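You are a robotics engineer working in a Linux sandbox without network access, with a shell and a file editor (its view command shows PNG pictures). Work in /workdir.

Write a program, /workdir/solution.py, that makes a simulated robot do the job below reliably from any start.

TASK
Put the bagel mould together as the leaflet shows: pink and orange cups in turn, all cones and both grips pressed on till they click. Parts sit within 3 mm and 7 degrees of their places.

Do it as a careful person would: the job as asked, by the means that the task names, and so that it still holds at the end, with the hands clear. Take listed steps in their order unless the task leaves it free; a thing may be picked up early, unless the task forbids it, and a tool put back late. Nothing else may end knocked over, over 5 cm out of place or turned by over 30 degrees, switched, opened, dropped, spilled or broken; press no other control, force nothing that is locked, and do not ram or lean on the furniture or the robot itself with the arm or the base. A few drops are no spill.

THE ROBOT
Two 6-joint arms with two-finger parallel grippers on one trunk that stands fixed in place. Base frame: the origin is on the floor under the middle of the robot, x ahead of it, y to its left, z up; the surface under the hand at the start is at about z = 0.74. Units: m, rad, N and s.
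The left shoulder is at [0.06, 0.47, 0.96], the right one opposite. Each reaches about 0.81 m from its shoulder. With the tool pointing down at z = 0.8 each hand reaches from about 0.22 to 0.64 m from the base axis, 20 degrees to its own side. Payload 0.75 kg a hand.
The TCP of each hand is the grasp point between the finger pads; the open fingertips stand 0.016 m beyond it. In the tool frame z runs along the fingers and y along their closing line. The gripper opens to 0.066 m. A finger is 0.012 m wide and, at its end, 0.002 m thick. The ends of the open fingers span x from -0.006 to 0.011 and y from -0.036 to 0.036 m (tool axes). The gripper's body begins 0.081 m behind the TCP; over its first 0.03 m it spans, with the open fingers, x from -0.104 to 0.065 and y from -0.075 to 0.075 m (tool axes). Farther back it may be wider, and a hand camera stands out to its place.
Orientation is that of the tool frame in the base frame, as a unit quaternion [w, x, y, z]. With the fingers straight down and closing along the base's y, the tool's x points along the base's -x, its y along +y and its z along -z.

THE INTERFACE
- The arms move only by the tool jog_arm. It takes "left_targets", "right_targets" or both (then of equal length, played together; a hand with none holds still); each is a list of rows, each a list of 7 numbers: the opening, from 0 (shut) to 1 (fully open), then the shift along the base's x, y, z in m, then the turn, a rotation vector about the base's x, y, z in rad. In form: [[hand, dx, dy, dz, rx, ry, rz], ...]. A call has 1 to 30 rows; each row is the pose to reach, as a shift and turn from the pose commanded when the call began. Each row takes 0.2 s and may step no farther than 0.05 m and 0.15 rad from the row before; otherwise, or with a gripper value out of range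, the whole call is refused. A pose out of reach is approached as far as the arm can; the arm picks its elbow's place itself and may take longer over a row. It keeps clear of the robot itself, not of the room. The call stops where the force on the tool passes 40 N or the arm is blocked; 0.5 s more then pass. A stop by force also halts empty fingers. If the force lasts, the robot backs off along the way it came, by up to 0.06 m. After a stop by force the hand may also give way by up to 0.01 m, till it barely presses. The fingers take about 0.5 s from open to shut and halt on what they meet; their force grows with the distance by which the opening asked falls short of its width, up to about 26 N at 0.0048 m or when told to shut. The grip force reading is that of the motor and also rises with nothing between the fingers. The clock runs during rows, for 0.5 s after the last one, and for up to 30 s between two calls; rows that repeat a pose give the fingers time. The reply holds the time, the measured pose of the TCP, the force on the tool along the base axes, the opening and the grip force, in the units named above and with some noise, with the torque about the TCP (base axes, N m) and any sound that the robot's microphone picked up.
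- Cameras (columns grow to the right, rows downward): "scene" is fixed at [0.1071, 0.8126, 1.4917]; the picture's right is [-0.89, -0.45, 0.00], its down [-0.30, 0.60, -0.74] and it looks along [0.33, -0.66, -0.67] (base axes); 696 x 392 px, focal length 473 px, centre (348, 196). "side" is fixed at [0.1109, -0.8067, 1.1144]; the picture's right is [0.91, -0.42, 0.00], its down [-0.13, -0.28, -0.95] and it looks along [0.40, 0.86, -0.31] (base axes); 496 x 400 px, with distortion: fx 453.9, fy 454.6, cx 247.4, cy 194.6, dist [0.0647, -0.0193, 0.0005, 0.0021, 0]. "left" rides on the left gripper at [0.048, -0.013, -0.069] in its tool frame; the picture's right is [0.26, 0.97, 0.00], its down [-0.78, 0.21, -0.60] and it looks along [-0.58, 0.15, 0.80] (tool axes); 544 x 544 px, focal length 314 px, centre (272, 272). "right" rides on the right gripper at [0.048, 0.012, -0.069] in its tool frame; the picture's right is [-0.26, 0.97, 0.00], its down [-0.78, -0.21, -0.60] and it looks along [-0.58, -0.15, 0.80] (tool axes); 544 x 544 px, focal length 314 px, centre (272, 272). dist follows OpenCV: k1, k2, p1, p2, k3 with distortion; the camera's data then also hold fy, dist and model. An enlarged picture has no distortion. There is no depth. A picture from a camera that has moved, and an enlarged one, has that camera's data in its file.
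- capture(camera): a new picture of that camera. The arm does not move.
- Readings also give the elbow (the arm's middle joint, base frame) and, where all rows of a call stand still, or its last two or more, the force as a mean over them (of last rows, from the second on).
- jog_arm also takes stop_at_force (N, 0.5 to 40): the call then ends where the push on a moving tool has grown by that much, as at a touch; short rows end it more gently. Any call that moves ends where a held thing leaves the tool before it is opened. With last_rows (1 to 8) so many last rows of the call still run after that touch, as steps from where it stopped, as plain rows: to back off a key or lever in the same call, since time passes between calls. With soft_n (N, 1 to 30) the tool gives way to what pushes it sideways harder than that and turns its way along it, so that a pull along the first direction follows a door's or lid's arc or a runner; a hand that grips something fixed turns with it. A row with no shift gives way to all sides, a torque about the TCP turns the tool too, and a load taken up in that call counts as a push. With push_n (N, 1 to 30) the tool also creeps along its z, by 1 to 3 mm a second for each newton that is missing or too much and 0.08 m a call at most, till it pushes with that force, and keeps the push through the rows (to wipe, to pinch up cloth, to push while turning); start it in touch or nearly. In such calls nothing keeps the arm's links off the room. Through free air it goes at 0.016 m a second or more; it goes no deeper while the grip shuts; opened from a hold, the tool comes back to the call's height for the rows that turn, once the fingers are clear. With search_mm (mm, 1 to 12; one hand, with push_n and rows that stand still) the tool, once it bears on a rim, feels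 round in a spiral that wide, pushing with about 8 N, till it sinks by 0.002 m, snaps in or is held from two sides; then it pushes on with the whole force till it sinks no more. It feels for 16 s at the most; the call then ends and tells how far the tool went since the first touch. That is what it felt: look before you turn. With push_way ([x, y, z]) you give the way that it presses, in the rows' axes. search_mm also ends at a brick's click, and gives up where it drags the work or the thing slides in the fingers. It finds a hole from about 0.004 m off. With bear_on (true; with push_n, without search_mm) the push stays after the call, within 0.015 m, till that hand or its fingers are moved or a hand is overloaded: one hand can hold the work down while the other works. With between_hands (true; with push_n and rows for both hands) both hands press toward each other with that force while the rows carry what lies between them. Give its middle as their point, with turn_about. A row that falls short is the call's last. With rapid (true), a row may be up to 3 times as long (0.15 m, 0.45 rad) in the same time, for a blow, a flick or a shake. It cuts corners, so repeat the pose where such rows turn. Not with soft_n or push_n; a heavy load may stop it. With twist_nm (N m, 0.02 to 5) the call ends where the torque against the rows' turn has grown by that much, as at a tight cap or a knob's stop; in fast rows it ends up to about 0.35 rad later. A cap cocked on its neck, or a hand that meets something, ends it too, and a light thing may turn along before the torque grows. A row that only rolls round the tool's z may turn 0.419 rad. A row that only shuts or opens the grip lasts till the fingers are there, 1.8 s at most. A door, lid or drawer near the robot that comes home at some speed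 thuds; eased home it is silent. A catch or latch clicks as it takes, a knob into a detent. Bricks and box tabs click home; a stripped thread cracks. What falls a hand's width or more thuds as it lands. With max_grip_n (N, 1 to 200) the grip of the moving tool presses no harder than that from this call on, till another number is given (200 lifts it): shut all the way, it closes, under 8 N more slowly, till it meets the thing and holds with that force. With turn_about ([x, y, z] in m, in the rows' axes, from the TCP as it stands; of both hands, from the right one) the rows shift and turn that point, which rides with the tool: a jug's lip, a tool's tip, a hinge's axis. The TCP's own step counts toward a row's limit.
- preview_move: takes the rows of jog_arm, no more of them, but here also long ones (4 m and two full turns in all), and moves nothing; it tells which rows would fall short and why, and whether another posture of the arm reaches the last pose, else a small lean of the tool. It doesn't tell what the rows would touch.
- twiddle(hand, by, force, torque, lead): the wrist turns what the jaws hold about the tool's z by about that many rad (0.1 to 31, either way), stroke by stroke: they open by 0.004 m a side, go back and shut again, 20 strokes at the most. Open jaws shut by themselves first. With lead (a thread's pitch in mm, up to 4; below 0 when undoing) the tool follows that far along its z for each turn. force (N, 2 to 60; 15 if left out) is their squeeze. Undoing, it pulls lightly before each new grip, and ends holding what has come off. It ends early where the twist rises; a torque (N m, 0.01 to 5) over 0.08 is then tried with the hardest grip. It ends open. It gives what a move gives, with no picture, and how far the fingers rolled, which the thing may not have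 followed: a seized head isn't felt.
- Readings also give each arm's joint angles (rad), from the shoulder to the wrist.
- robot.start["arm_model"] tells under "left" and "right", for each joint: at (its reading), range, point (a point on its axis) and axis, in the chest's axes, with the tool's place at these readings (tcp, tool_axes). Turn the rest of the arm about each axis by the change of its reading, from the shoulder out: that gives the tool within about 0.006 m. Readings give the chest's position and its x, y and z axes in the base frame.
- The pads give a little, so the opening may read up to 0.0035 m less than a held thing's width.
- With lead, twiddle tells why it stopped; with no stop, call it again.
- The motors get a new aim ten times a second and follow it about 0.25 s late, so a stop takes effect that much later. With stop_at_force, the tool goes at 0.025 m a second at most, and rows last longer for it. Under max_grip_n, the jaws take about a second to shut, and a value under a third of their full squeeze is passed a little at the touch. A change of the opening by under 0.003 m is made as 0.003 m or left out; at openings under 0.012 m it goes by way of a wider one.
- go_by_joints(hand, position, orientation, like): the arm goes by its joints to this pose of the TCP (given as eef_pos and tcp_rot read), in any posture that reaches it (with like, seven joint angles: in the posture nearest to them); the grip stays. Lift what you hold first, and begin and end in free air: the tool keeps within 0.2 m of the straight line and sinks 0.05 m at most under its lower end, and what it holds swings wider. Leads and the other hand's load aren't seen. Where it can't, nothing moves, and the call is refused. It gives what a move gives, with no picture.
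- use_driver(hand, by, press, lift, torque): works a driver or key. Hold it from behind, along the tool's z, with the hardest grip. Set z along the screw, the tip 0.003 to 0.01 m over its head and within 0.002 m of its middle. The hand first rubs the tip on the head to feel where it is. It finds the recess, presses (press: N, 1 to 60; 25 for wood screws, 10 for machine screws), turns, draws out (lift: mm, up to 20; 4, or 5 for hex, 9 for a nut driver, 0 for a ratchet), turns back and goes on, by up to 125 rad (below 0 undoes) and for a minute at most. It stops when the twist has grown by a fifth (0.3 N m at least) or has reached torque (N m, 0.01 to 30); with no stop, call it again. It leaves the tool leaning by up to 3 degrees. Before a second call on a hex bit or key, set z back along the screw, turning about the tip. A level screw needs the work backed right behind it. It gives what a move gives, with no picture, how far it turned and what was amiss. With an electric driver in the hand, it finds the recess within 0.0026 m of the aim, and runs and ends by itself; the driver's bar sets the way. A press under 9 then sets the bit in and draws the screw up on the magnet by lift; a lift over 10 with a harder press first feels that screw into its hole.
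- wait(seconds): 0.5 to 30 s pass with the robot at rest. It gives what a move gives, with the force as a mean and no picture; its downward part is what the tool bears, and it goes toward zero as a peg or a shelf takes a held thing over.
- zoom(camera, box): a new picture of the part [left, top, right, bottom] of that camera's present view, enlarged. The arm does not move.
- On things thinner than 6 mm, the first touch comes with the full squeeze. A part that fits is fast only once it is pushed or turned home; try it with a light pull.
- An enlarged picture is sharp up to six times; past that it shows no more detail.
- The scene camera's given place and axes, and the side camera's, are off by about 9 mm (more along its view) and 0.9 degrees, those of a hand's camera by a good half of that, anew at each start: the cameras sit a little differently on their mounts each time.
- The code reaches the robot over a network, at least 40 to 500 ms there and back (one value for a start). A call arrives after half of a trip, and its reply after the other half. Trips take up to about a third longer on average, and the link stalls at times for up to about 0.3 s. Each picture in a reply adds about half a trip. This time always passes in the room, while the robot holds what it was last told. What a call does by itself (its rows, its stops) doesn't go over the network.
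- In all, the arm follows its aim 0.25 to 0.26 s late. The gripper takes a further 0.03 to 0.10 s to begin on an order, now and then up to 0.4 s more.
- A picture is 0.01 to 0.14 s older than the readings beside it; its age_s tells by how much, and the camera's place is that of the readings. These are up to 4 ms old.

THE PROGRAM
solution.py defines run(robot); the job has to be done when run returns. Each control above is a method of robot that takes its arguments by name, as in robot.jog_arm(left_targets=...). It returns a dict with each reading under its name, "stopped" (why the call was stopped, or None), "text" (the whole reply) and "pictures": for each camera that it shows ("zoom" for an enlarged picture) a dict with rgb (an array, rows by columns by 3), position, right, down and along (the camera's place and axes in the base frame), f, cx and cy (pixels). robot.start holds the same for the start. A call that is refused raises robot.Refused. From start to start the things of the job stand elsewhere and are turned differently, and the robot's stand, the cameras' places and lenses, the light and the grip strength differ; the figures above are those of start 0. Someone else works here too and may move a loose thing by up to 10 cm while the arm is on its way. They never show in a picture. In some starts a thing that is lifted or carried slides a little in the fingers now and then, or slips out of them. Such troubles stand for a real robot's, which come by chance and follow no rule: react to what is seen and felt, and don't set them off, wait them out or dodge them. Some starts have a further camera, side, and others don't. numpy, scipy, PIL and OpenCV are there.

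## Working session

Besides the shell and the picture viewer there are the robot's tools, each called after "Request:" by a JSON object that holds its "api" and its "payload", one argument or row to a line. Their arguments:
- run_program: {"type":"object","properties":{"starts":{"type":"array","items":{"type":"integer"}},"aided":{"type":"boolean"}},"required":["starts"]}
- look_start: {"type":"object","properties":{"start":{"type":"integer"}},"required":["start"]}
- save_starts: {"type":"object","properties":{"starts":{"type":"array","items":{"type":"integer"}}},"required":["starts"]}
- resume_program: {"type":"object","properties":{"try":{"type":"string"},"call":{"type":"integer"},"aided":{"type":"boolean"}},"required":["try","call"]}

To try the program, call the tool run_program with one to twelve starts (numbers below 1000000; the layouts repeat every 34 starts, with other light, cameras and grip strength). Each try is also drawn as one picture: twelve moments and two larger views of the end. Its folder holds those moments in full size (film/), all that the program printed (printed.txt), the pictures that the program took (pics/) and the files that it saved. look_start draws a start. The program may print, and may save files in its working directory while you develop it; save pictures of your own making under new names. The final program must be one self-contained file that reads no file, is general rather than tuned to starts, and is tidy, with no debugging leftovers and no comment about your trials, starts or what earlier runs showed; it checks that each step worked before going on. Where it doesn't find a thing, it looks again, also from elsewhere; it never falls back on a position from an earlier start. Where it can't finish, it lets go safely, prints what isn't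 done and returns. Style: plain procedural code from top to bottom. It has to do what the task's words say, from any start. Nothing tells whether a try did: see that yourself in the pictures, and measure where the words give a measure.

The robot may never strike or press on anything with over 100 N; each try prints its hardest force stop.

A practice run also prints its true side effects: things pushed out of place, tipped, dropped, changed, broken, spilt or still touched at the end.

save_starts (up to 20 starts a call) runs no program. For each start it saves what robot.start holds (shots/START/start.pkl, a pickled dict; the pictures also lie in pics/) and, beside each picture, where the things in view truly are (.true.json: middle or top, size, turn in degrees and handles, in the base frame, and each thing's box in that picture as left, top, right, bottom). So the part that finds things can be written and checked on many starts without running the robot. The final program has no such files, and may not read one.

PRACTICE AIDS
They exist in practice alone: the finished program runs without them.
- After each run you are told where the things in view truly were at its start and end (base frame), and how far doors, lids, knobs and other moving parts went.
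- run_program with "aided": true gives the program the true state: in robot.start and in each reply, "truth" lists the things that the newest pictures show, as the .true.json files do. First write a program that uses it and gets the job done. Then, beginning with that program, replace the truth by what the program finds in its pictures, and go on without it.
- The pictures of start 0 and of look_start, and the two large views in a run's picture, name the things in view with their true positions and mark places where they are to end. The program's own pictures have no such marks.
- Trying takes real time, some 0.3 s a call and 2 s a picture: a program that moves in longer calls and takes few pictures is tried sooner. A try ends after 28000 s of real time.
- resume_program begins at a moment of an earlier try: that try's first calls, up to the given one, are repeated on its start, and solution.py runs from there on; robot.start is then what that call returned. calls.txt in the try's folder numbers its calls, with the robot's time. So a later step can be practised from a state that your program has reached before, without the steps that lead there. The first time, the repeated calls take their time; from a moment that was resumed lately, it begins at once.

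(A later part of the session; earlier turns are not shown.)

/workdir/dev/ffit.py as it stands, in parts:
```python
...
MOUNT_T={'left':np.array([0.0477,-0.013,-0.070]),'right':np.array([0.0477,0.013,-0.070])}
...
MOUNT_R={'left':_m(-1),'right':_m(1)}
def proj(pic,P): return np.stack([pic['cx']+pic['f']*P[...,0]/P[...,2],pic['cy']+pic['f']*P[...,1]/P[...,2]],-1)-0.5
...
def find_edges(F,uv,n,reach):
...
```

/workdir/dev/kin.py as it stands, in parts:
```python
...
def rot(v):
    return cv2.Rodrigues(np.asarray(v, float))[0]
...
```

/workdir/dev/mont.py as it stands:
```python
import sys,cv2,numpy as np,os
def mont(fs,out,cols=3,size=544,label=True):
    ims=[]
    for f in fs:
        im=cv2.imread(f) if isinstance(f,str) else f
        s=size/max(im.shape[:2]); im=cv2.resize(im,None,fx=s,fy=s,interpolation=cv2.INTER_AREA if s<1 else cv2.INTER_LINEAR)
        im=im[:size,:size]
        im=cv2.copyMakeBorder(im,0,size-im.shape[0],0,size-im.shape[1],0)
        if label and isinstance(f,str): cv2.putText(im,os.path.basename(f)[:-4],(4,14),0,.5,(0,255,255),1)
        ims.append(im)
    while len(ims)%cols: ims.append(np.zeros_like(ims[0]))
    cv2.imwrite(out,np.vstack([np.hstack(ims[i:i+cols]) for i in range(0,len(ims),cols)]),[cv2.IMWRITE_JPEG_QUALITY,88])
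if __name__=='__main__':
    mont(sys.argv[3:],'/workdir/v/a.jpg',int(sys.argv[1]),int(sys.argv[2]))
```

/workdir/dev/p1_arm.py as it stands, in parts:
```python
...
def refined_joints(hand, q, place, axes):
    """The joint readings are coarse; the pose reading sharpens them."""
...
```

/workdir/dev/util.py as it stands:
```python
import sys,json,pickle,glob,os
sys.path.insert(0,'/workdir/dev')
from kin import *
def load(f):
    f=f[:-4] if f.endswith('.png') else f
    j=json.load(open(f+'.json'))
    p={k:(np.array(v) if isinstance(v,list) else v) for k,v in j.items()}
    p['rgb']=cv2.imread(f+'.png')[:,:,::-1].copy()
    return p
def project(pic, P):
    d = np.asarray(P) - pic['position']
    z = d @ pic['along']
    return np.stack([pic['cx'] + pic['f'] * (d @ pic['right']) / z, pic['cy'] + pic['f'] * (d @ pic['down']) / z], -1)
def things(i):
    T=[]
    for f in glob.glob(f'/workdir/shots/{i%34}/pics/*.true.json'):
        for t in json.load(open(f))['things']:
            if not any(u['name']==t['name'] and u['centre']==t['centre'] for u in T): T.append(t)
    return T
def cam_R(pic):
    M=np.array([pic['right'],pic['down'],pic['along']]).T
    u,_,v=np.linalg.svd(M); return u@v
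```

View /workdir/v/a.jpg

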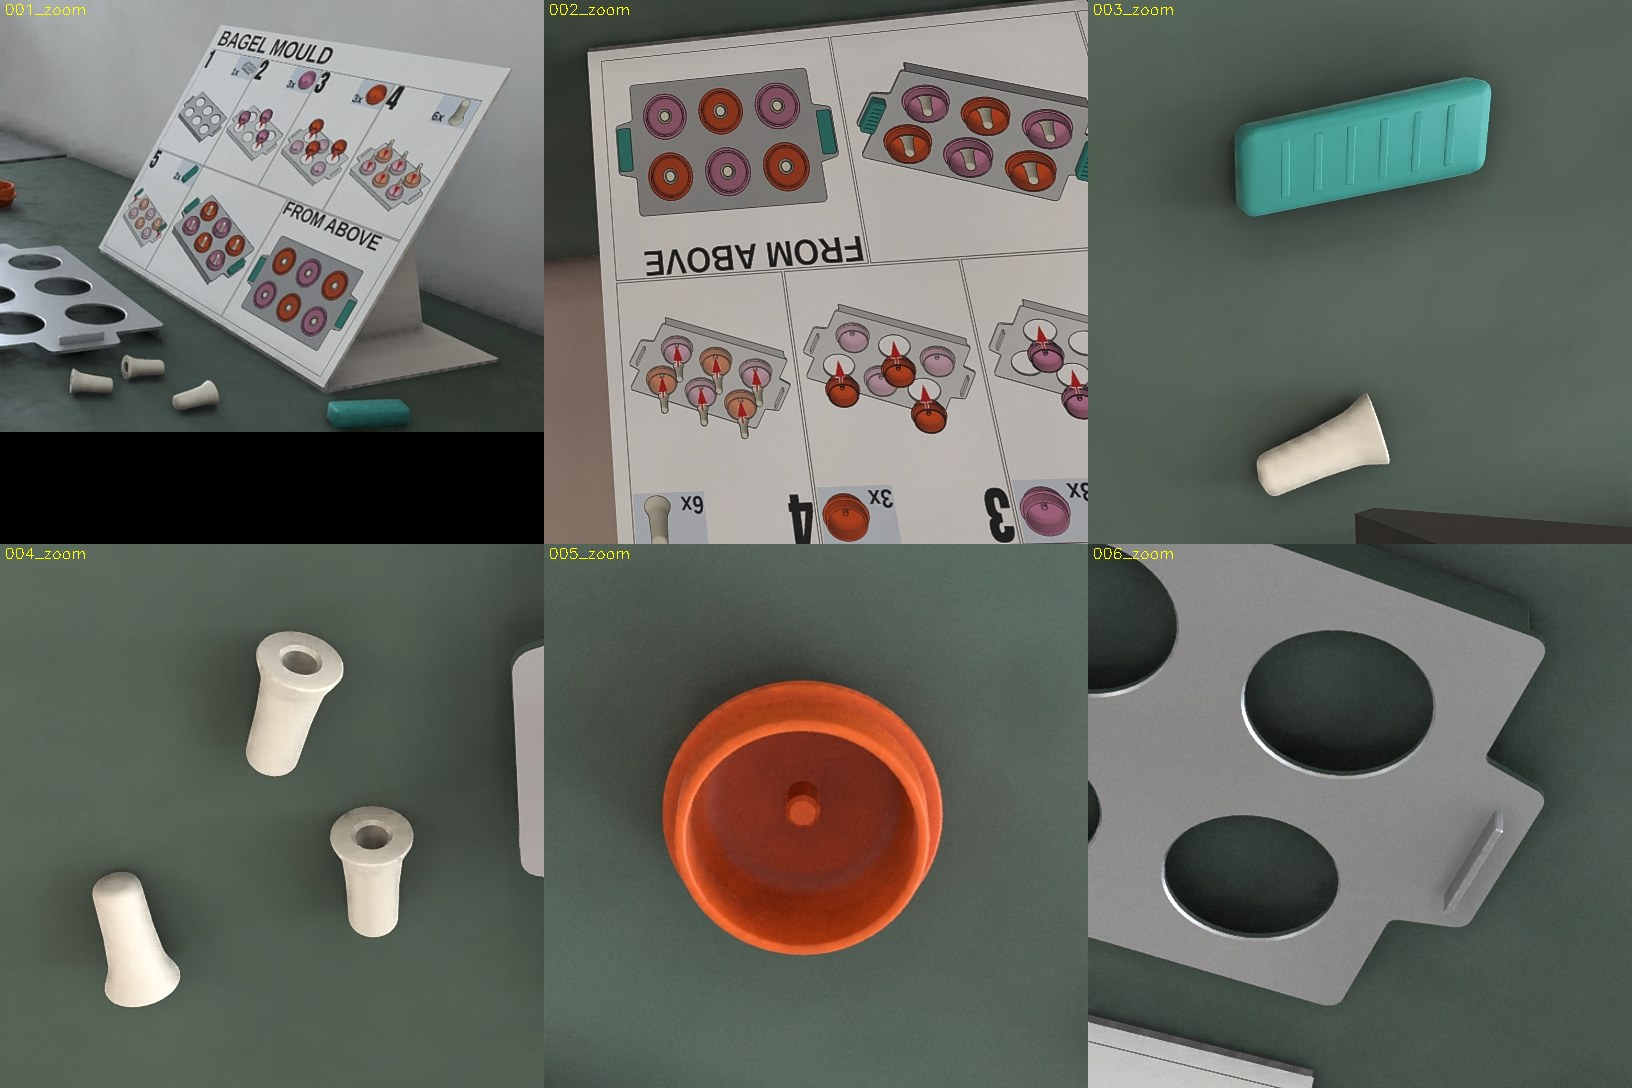

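```bash
cd /workdir; ls runs/006_start6/pics | grep png | tr '\n' ' '; python3 dev/mont.py 4 420 $(ls runs/006_start6/pics/*zoom.png | sed -n '1p;3p;5p;7p') $(ls runs/006_start27/pics/*zoom.png | sed -n '1p;2p;4p;7p'); python3 - <<'E'
import sys; sys.path.insert(0,'dev')
from util import *
print(set(things(i)[0]['foot_top_z'][0] for i in range(34)))
print(set(t['name'] for i in range(34) for t in things(i)))
print(set((t['name'],tuple(t['size'])) for i in range(34) for t in things(i)))
E
```

```text
000_left.png 000_right.png 000_scene.png 000_side.png 003_zoom.png 006_zoom.png 008_zoom.png 010_zoom.png 015_zoom.png 017_zoom.png 019_zoom.png 021_zoom.png 028_left.png 033_left.png 038_left.png 043_left.png 048_left.png 052_left.png 057_left.png 062_left.png 067_left.png 072_left.png 079_right.png 084_right.png 089_right.png 094_right.png 098_right.png 103_right.png 108_right.png 114_right.png 119_right.png 124_right.png {0.74}
{'mould frame', 'orange ring cup', 'end grip', 'pink ring cup', 'leaflet', 'centre cone'}
{('mould frame', (0.32, 0.184, 0.026)), ('centre cone', (0.021, 0.022, 0.035)), ('orange ring cup', (0.063, 0.063, 0.029)), ('pink ring cup', (0.063, 0.063, 0.029)), ('leaflet', (0.42, 0.193, 0.265)), ('end grip', (0.02, 0.06, 0.016))}
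```

View /workdir/v/a.jpg

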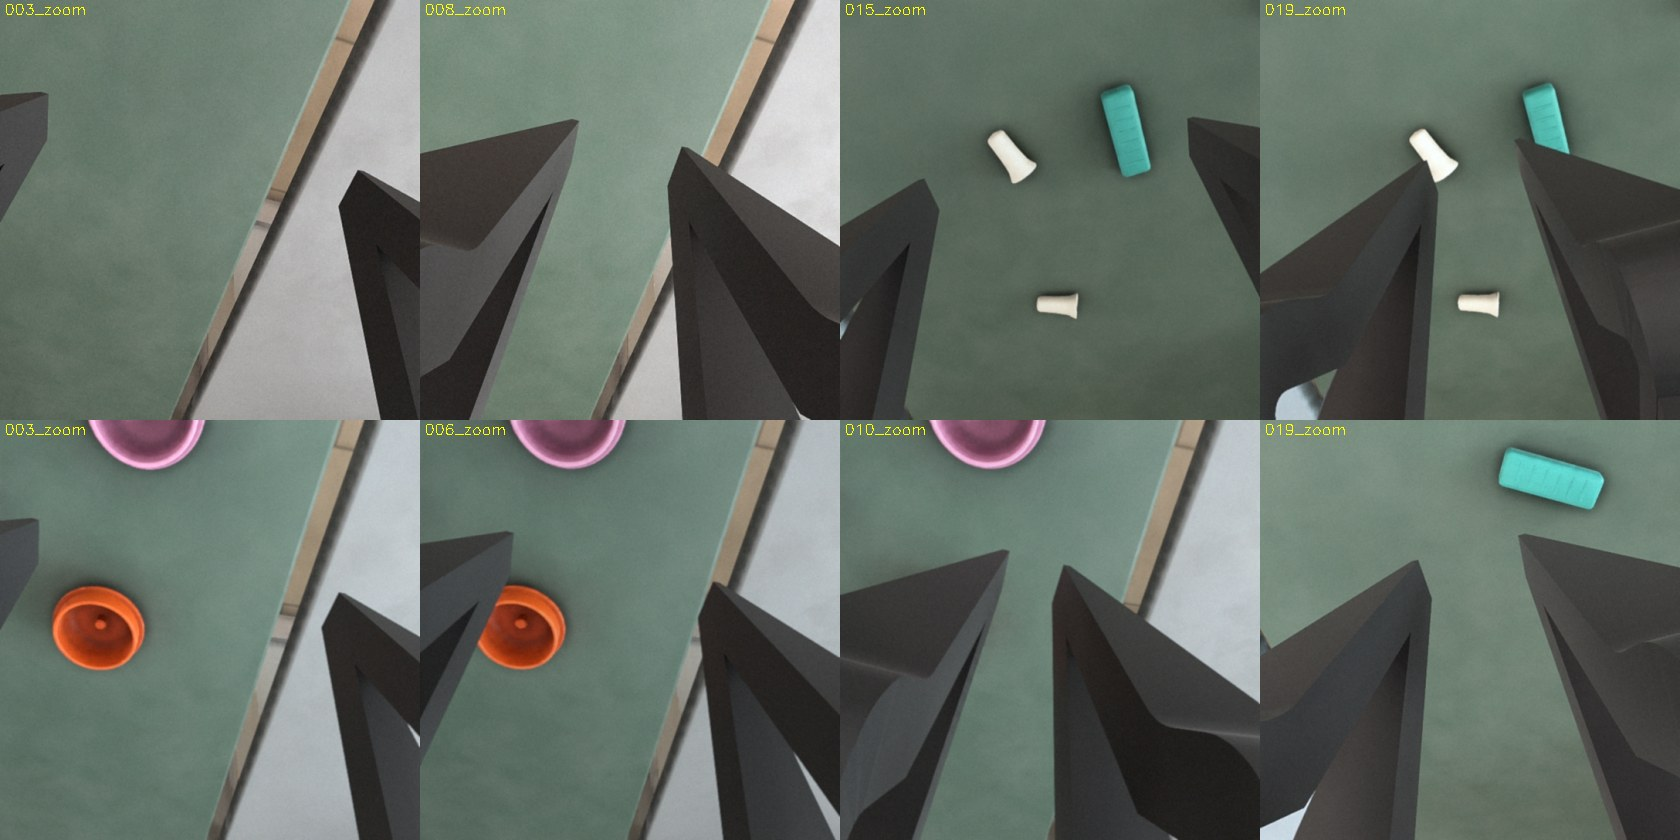

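```bash
mkdir -p /workdir/dev && cd /workdir/dev && cat > f1.py <<'E'
from ffit import *
import an1
from p1_arm import refined_joints
np.set_printoptions(linewidth=200,suppress=True)
def views(run,st):
    L=pickle.load(open(f'/workdir/runs/{run}_start{st}/log.pkl','rb')); fs=sorted(glob.glob(f'/workdir/runs/{run}_start{st}/pics/*.png'))[4:]
    out=[];last=None
    for name,kw,r in L:
        if name in('zoom','capture'):
            h=kw['camera']; pic=load(fs[len(out)]); w,x,y,z=last[h+'_tcp_rot']
            pic.update(hand=h,kind=name,gap=last[h+'_finger_gap'],q=refined_joints(h,np.delete(last[h+'_joint angles'],2),np.array(last[h+'_eef_pos']),Rotation.from_quat([x,y,z,w]).as_matrix()))
            out.append(pic)
        else: last=r
    return out
def fline(sh,gap):
    xd,yd,ya,xc,go,yc,zt=sh; P=[];T=[];N=[]
    for s in (1,-1):
        D=np.array([xd,yd,-.008]);A=np.array([.006,ya,.016]);A0=np.array([.006,0,.016+zt]);B=np.array([-.006,0,.016-zt]);C=np.array([xc,yc,-.02])
        for a,b,n,k in ((A,D,[1,0,0.5],14),(A0,B,[0,-1,0.3],8),(B,C,[0,-1,0],14)):
            u=np.linspace(.15,.88,k)[:,None]; P.append((a+u*(b-a)+[0,gap/2+go,0])*[1,s,1]); T.append(np.tile((b-a)*[1,s,1],(k,1))); N.append(np.tile(np.array(n)*[1,s,1],(k,1)))
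    return np.vstack(P),np.vstack(T),np.vstack(N)
def feat(pic):
    F=cv2.GaussianBlur(pic['rgb'].astype(np.float32),(0,0),1.2)
    return -(2*F[...,1]-F[...,0]-F[...,2])/(F.sum(2)+60)*30
def cam(h,x,P): return (P-MOUNT_T[h]-x[:3])@(rot(x[3:6])@MOUNT_R[h])
def match(v,x,sh,reach):
    P,T,N=fline(sh,v['gap']); h=v['hand']; uv=proj(v,cam(h,x,P)); t=proj(v,cam(h,x,P+1e-3*T))-uv
    n=np.stack([t[:,1],-t[:,0]],1); n/=np.linalg.norm(n,axis=1)[:,None]; n*=np.sign(np.sum(n*(proj(v,cam(h,x,P+1e-4*N))-uv),1))[:,None]
    ok=(uv>3).all(1)&(uv<540).all(1)
    e,st=find_edges(v['F'],uv,n,reach); ok&=st>.03
    return np.where(ok)[0],e[ok],n[ok]
if __name__=='__main__':
    sh=np.array([.02,.012,.001,-.028,0,0,0]); S=[]
    for st in (0,6,12,27):
        V=[v for v in views('006',st) if v['kind']=='zoom']
        for v in V: v['F']=feat(v)
        for h in ('left','right'): S.append(dict(st=st,h=h,V=[v for v in V if v['hand']==h][:2],x=np.zeros(6)))
    def res1(s,x,sh): return np.concatenate([np.sum((proj(v,cam(s['h'],x,fline(sh,v['gap'])[0][i]))-e)*n,1) for v,(i,e,n) in zip(s['V'],s['M'])])
    for reach in (70,50,35,25,15,8,5,4):
        for s in S: s['M']=[match(v,s['x'],sh,reach) for v in s['V']]
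        def res(z):
            X=z[7:].reshape(-1,6)
            return np.concatenate([res1(s,x,z[:7]) for s,x in zip(S,X)]+[X[:,3:].ravel()/.006*max(1,reach/6),X[:,:3].ravel()/.005,z[4:7]/.0005*max(1,reach/6)])
        r=least_squares(res,np.r_[sh,np.concatenate([s['x'] for s in S])],loss='soft_l1' if reach>10 else 'cauchy',f_scale=max(.7,reach/8),x_scale='jac',max_nfev=15)
        sh=r.x[:7]
        for s,x in zip(S,r.x[7:].reshape(-1,6)): s['x']=x
        print(reach,(sh*1000).round(2),np.median(abs(r.fun)).round(2))
    ims=[]
    for s in S:
        print(s['st'],s['h'],(s['x'][:3]*1000).round(1),np.degrees(s['x'][3:]).round(2),(abs(res1(s,s['x'],sh))<1).mean().round(2),[v['gap'] for v in s['V']],s['V'][0]['f'])
        v=s['V'][1]; im=v['rgb'][:,:,::-1].copy()
        for u in proj(v,cam(s['h'],s['x'],fline(sh,v['gap'])[0])): cv2.circle(im,tuple(np.round(u).astype(int)),1,(0,0,255),-1)
        ims.append(im)
    from mont import mont
    mont(ims,'/workdir/v/a.jpg',4,420); pickle.dump({(s['st'],s['h']):s['x'] for s in S},open('/workdir/dev/fing.pkl','wb'))
E
timeout 300 python3 f1.py
```

```text
70 [  3.31 -55.92 -38.21  -9.65   0.26   3.78   3.24] 4.76
50 [  2.29 -47.08 -42.   -12.59  -0.43   2.26   5.38] 5.38
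35 [ -0.77 -48.29 -46.17 -15.11   0.01   2.89   0.72] 3.4
25 [ -5.4  -48.56 -47.72 -17.63   0.04   3.49   0.21] 1.52
15 [ -5.22 -47.79 -47.96 -17.79   0.01   3.26  -0.04] 0.66
8 [ -7.66 -48.12 -47.77 -18.77  -0.02   3.52  -0.03] 0.33
5 [ -7.18 -47.73 -48.03 -18.82  -0.01   3.6    0.01] 0.26
4 [ -6.98 -47.61 -48.13 -18.84  -0.01   3.64  -0.01] 0.25
0 left [-0.5  0.3 -6.4] [-0.38 -0.61 -0.61] 0.9 [0.0659, 0.044] 561.8
0 right [-5.5 -3.2  3.7] [-0.38 -0.08 -0.07] 0.94 [0.0659, 0.044] 561.8
6 left [-8.1  3.5  4.2] [0.17 0.16 1.14] 0.59 [0.0659, 0.0442] 561.8
6 right [ 3.5 -1.  -8.8] [ 0.06 -0.14 -0.74] 0.83 [0.0659, 0.0442] 561.8
12 left [-0.9  3.   0.9] [0.18 0.03 0.07] 0.88 [0.066, 0.044] 561.8
12 right [-7.7 -3.5  3.3] [-0.09  0.09 -0.21] 0.84 [0.066, 0.044] 561.8
27 left [-3.9  5.9  0.8] [0.21 0.09 0.59] 0.66 [0.066, 0.044] 561.8
27 right [-5.6 -2.8  1.1] [ 0.06 -0.72 -0.61] 0.82 [0.066, 0.044] 561.8
```

View /workdir/v/a.jpg

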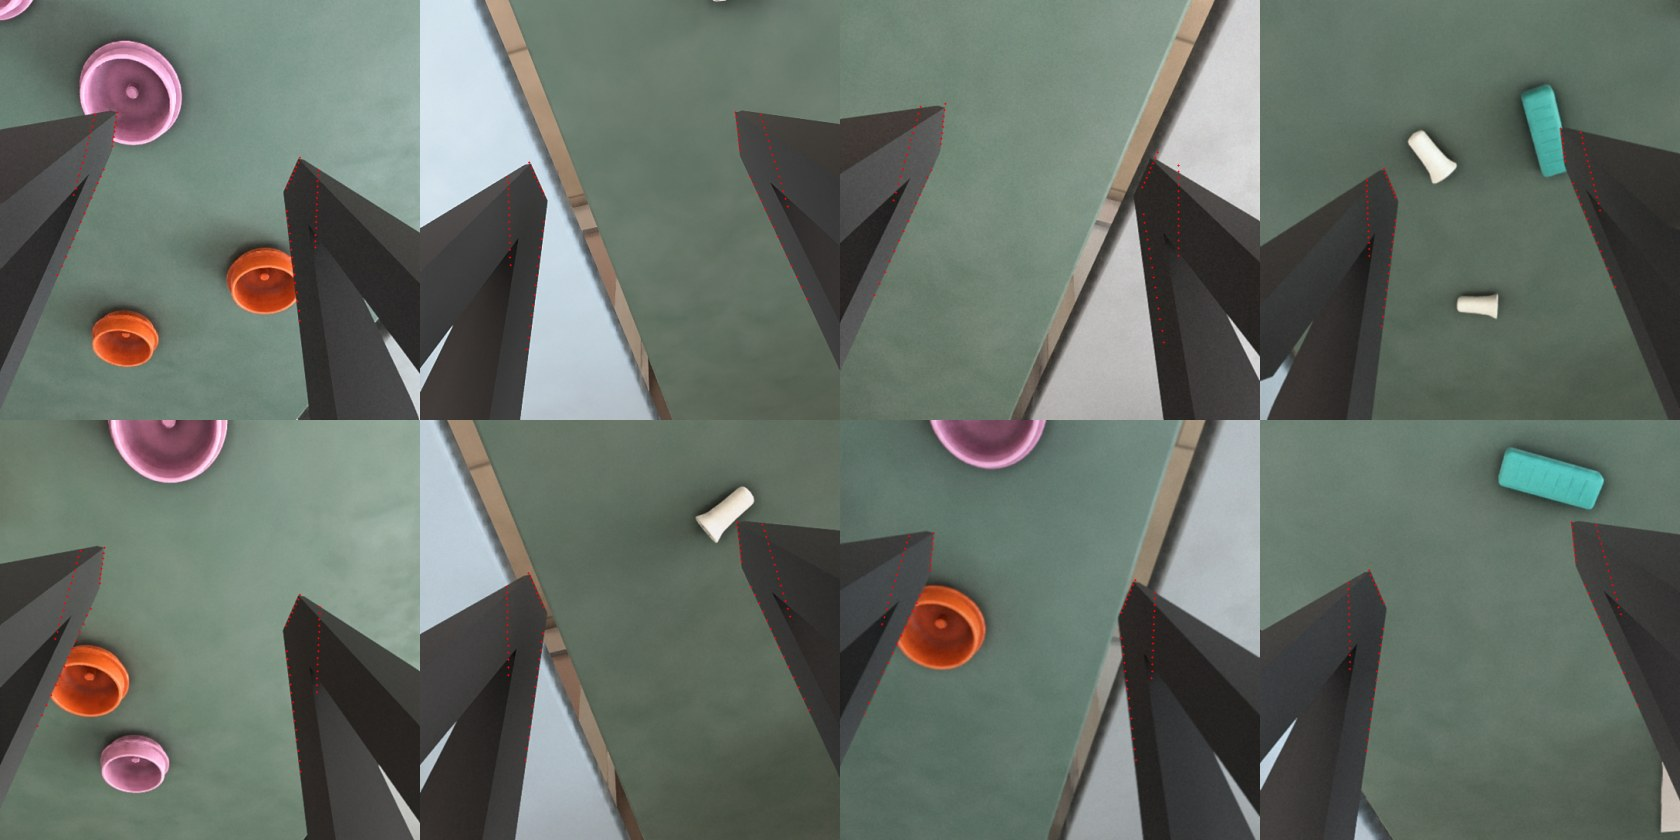

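```bash
cd /workdir/dev && python3 - <<'E'
s=open('f1.py').read()
s=s.replace("((A,D,[1,0,0.5],14),","((D,A,[1,0,0.5],14),").replace("T.append(np.tile((b-a)*[1,s,1],(k,1)))","T.append(np.tile((b-a)*[1,s,1]*s,(k,1)))")
s=s.replace("; n*=np.sign(np.sum(n*(proj(v,cam(h,x,P+1e-4*N))-uv),1))[:,None]","; n*=-1")
s=s.replace("    return -(2*F[...,1]-F[...,0]-F[...,2])/(F.sum(2)+60)*30","""    S=F.sum(2); ref=np.median(F[S<np.percentile(S,8)],axis=0); ref=ref/ref.sum()
    d=np.linalg.norm(F-S[...,None]*ref,axis=2)/(S+60)
    return -np.minimum(d/.03+np.maximum(S-330,0)/150,1.3)""")
s=s.replace("    for reach in (70,50,35,25,15,8,5,4):","""    for s in S:
        g=np.arange(-.012,.0121,.0015); G=np.stack(np.meshgrid(g,g,g),-1).reshape(-1,1,3); sc=0
        for v in s['V']:
            P,T,N=fline(sh,v['gap']); h=s['h']; uv=proj(v,(P-MOUNT_T[h]-G)@MOUNT_R[h]); t=proj(v,cam(h,np.zeros(6),P+1e-3*T))-proj(v,cam(h,np.zeros(6),P))
            n=-np.stack([t[:,1],-t[:,0]],1); n/=np.linalg.norm(n,axis=1)[:,None]
            a,b=[cv2.remap(v['F'],(uv+k*n).astype(np.float32),None,cv2.INTER_LINEAR,borderMode=cv2.BORDER_REPLICATE) for k in (-9,9)]
            sc=sc+(a-b).mean(1)
        s['x'][:3]=G[sc.argmax(),0]; print(s['x'],sc.max())
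    for reach in (20,15,8,5,4):""")
s=s.replace("st>.03","st>.015")
open('f1.py','w').write(s)
E
timeout 300 python3 f1.py
```

```text
[ 0.003   0.0015 -0.0045  0.      0.      0.    ] 0.7125213
[-0.0015 -0.003   0.006   0.      0.      0.    ] 0.7413479
[-0.003   0.006   0.0075  0.      0.      0.    ] 0.5721667
[ 0.0075 -0.0015 -0.009   0.      0.      0.    ] 0.75336653
[0.0045 0.003  0.0045 0.     0.     0.    ] 0.56621605
[-0.003 -0.003  0.006  0.     0.     0.   ] 0.71351224
[ 0.0075 -0.006   0.0015  0.      0.      0.    ] 0.48184985
[-0.003 -0.003  0.003  0.     0.     0.   ] 0.5476483
20 [ 12.46  43.72  17.03 -59.3   -0.62   8.26   3.71] 2.09
15 [-55.94 707.46 -69.67 -51.19  -0.4    8.23   0.44] 1.51
8 [-55.94 707.46 -69.67 -51.19  -0.4    8.23   0.44] 3.49
5 [-55.94 707.46 -69.68 -50.45  -0.61   8.58   0.79] 1.38
4 [-55.94 707.46 -69.68 -50.45  -0.61   8.58   0.79] 1.66
0 left [-10.7   1.1 -13.1] [ 0.13  0.05 -0.33] 0.29 [0.0659, 0.044] 561.8
0 right [-18.5  -2.3  -2.9] [0.   0.   0.01] 0.1 [0.0659, 0.044] 561.8
6 left [-13.8   8.2  16.8] [ 2.   -0.02 -0.06] 0.29 [0.0659, 0.0442] 561.8
6 right [-0.6 -0.5 -8.9] [-0.17 -0.03  0.4 ] 0.3 [0.0659, 0.0442] 561.8
12 left [-9.5  2.9 -2.5] [ 0.08  0.09 -0.36] 0.28 [0.066, 0.044] 561.8
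12 right [-16.2  -3.1  -0.7] [-0.23  0.04  0.77] 0.4 [0.066, 0.044] 561.8
27 left [ 1.9 -5.7 -4.3] [ 0.09  0.01 -0.09] 0.17 [0.066, 0.044] 561.8
27 right [-13.1  -2.3  -1.6] [-0.23  0.03  0.77] 0.17 [0.066, 0.044] 561.8
```

View /workdir/v/a.jpg

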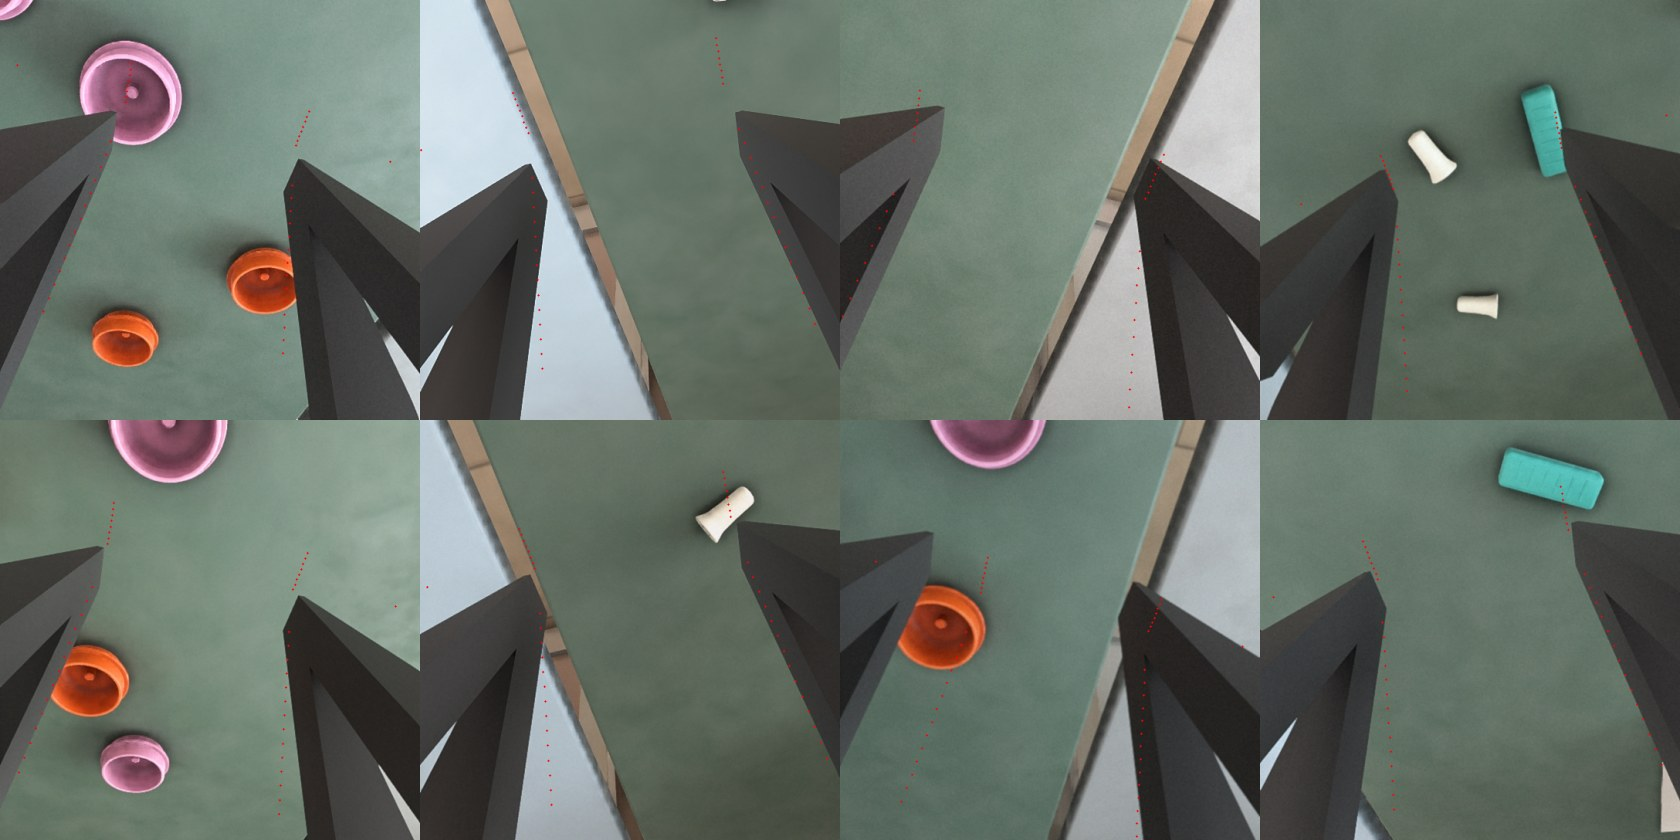

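```bash
cd /workdir/dev && cat > f0.py <<'E'
from f1 import *
v=[v for v in views('006',12) if v['kind']=='zoom'][1]
obs={-1:[(132,164),(131,214),(27,414),(0,183)],1:[(389,228),(367,273),(387,544),(544,339)]}
def res(z):
    x=np.r_[z[:3],0,0,0]; xd,yd,xc,yc,xa=z[3:]; out=[]
    for s in (1,-1):
        P=(np.array([[xa,0,.016],[-.006,0,.016],[xc,yc,-.02],[xd,yd,-.008]])+[0,.022,0])*[1,s,1]
        uv=proj(v,cam('left',x,P)); o=np.array(obs[s],float)
        out+=list(uv[0]-o[0])+list(uv[1]-o[1])
        for a,b,p in ((uv[1],uv[2],o[2]),(uv[0],uv[3],o[3])):
            d=(b-a)/np.linalg.norm(b-a); out.append(d[0]*(p-a)[1]-d[1]*(p-a)[0])
    return np.r_[out,z[:3]/.01,(z[3:]-[.02,.012,-.028,0,.006])/.01]
r=least_squares(res,[0,0,0,.02,.012,-.028,0,.006],x_scale='jac'); print((r.x*1000).round(1),r.fun.round(1))
E
python3 f0.py
```

```text
[ -1.4   2.8   1.1  -4.3  41.2 -39.2  10.9   3.8] [-0.9 -2.5  1.1 -2.7  0.2  2.2  1.5  0.9 -4.   2.3  0.2  3.1 -0.1  0.3  0.1 -2.4  2.9 -1.1  1.1 -0.2]
```

```bash
cd /workdir/dev && python3 - <<'E'
s=open('f1.py').read()
s=s.replace("xd,yd,ya,xc,go,yc,zt=sh","xd,yd,ya,xc,go,yc,zt,w=sh").replace("A=np.array([.006,ya,.016]);A0=np.array([.006,0,.016+zt]);B=np.array([-.006,0,.016-zt])","A=np.array([w,ya,.016+zt]);A0=np.array([w,0,.016+zt]);B=np.array([-w,0,.016-zt])")
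s=s.replace("sh=np.array([.02,.012,.001,-.028,0,0,0]);","sh=np.array([.008,.022,.001,-.028,0,0.004,0,.005]); sh0=sh.copy();")
s=s.replace("z[7:]","z[8:]").replace("z[:7]","z[:8]").replace("r.x[:7]","r.x[:8]").replace("r.x[7:]","r.x[8:]").replace("z[4:7]/.0005*max(1,reach/6)","(z[:8]-sh0)/[.01,.01,1e-5,.01,.0005,.005,.001,.001]")
s=s.replace("(20,15,8,5,4)","(25,20,15,8,5,4,4)").replace("loss='soft_l1' if reach>10 else 'cauchy'","loss=lambda z:rho(z,n0)")
s=s.replace("        r=least_squares(res,","        n0=sum(len(m[0]) for s in S for m in s['M'])\n        r=least_squares(res,")
s=s.replace("if __name__","def rho(z,n):\n    o=np.array([np.log1p(z),1/(1+z),-1/(1+z)**2]); o[0,n:]=z[n:]; o[1,n:]=1; o[2]=0; return o\nif __name__")
open('f1.py','w').write(s)
E
timeout 300 python3 f1.py
```

```text
[-0.      0.0015 -0.006   0.      0.      0.    ] 1.5158169
[-0.0045 -0.003   0.0045  0.      0.      0.    ] 1.2977993
[-0.006  0.003  0.006  0.     0.     0.   ] 1.1833761
[ 0.0015 -0.     -0.      0.      0.      0.    ] 1.4098923
[-0.      0.0015  0.0015  0.      0.      0.    ] 0.98923945
[-0.0075 -0.003   0.006   0.      0.      0.    ] 1.261369
[-0.003   0.0045  0.0015  0.      0.      0.    ] 0.9223481
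[-0.0045 -0.003  -0.      0.      0.      0.    ] 1.0793428
25 [ 10.36   7.01   1.   -15.57  -0.07   3.39   0.09   4.75] 0.46
20 [ 10.    10.6    1.   -17.09  -0.02   3.25   0.04   5.  ] 0.41
15 [  9.58  12.39   1.   -17.22  -0.02   3.29   0.03   5.  ] 0.37
8 [  9.54  12.51   1.   -17.24  -0.03   3.3    0.03   5.  ] 0.33
5 [  9.55  12.49   1.   -17.24  -0.05   3.3    0.03   5.  ] 0.31
4 [  9.55  12.49   1.   -17.23  -0.05   3.3    0.04   5.  ] 0.31
4 [  9.55  12.49   1.   -17.23  -0.05   3.3    0.04   5.  ] 0.31
0 left [-0.2  0.5 -6.9] [-0.22 -0.14 -0.69] 0.92 [0.0659, 0.044] 561.8
0 right [-4.6 -2.5  3.7] [-0.2  -0.14  0.44] 0.98 [0.0659, 0.044] 561.8
6 left [-5.2  2.8  3.3] [ 0.06 -0.3  -0.03] 0.95 [0.0659, 0.0442] 561.8
6 right [ 4.2 -1.  -8.9] [ 0.07 -0.06 -0.69] 0.93 [0.0659, 0.0442] 561.8
12 left [-0.8  2.6  1. ] [ 0.11  0.47 -0.38] 0.93 [0.066, 0.044] 561.8
12 right [-7.  -3.1  3.2] [0.   0.29 0.17] 0.9 [0.066, 0.044] 561.8
27 left [-3.1  5.3  1.2] [-0.01  0.11  0.07] 0.83 [0.066, 0.044] 561.8
27 right [-5.1 -3.2  0.5] [-0.15 -0.39 -0.7 ] 0.9 [0.066, 0.044] 561.8
```

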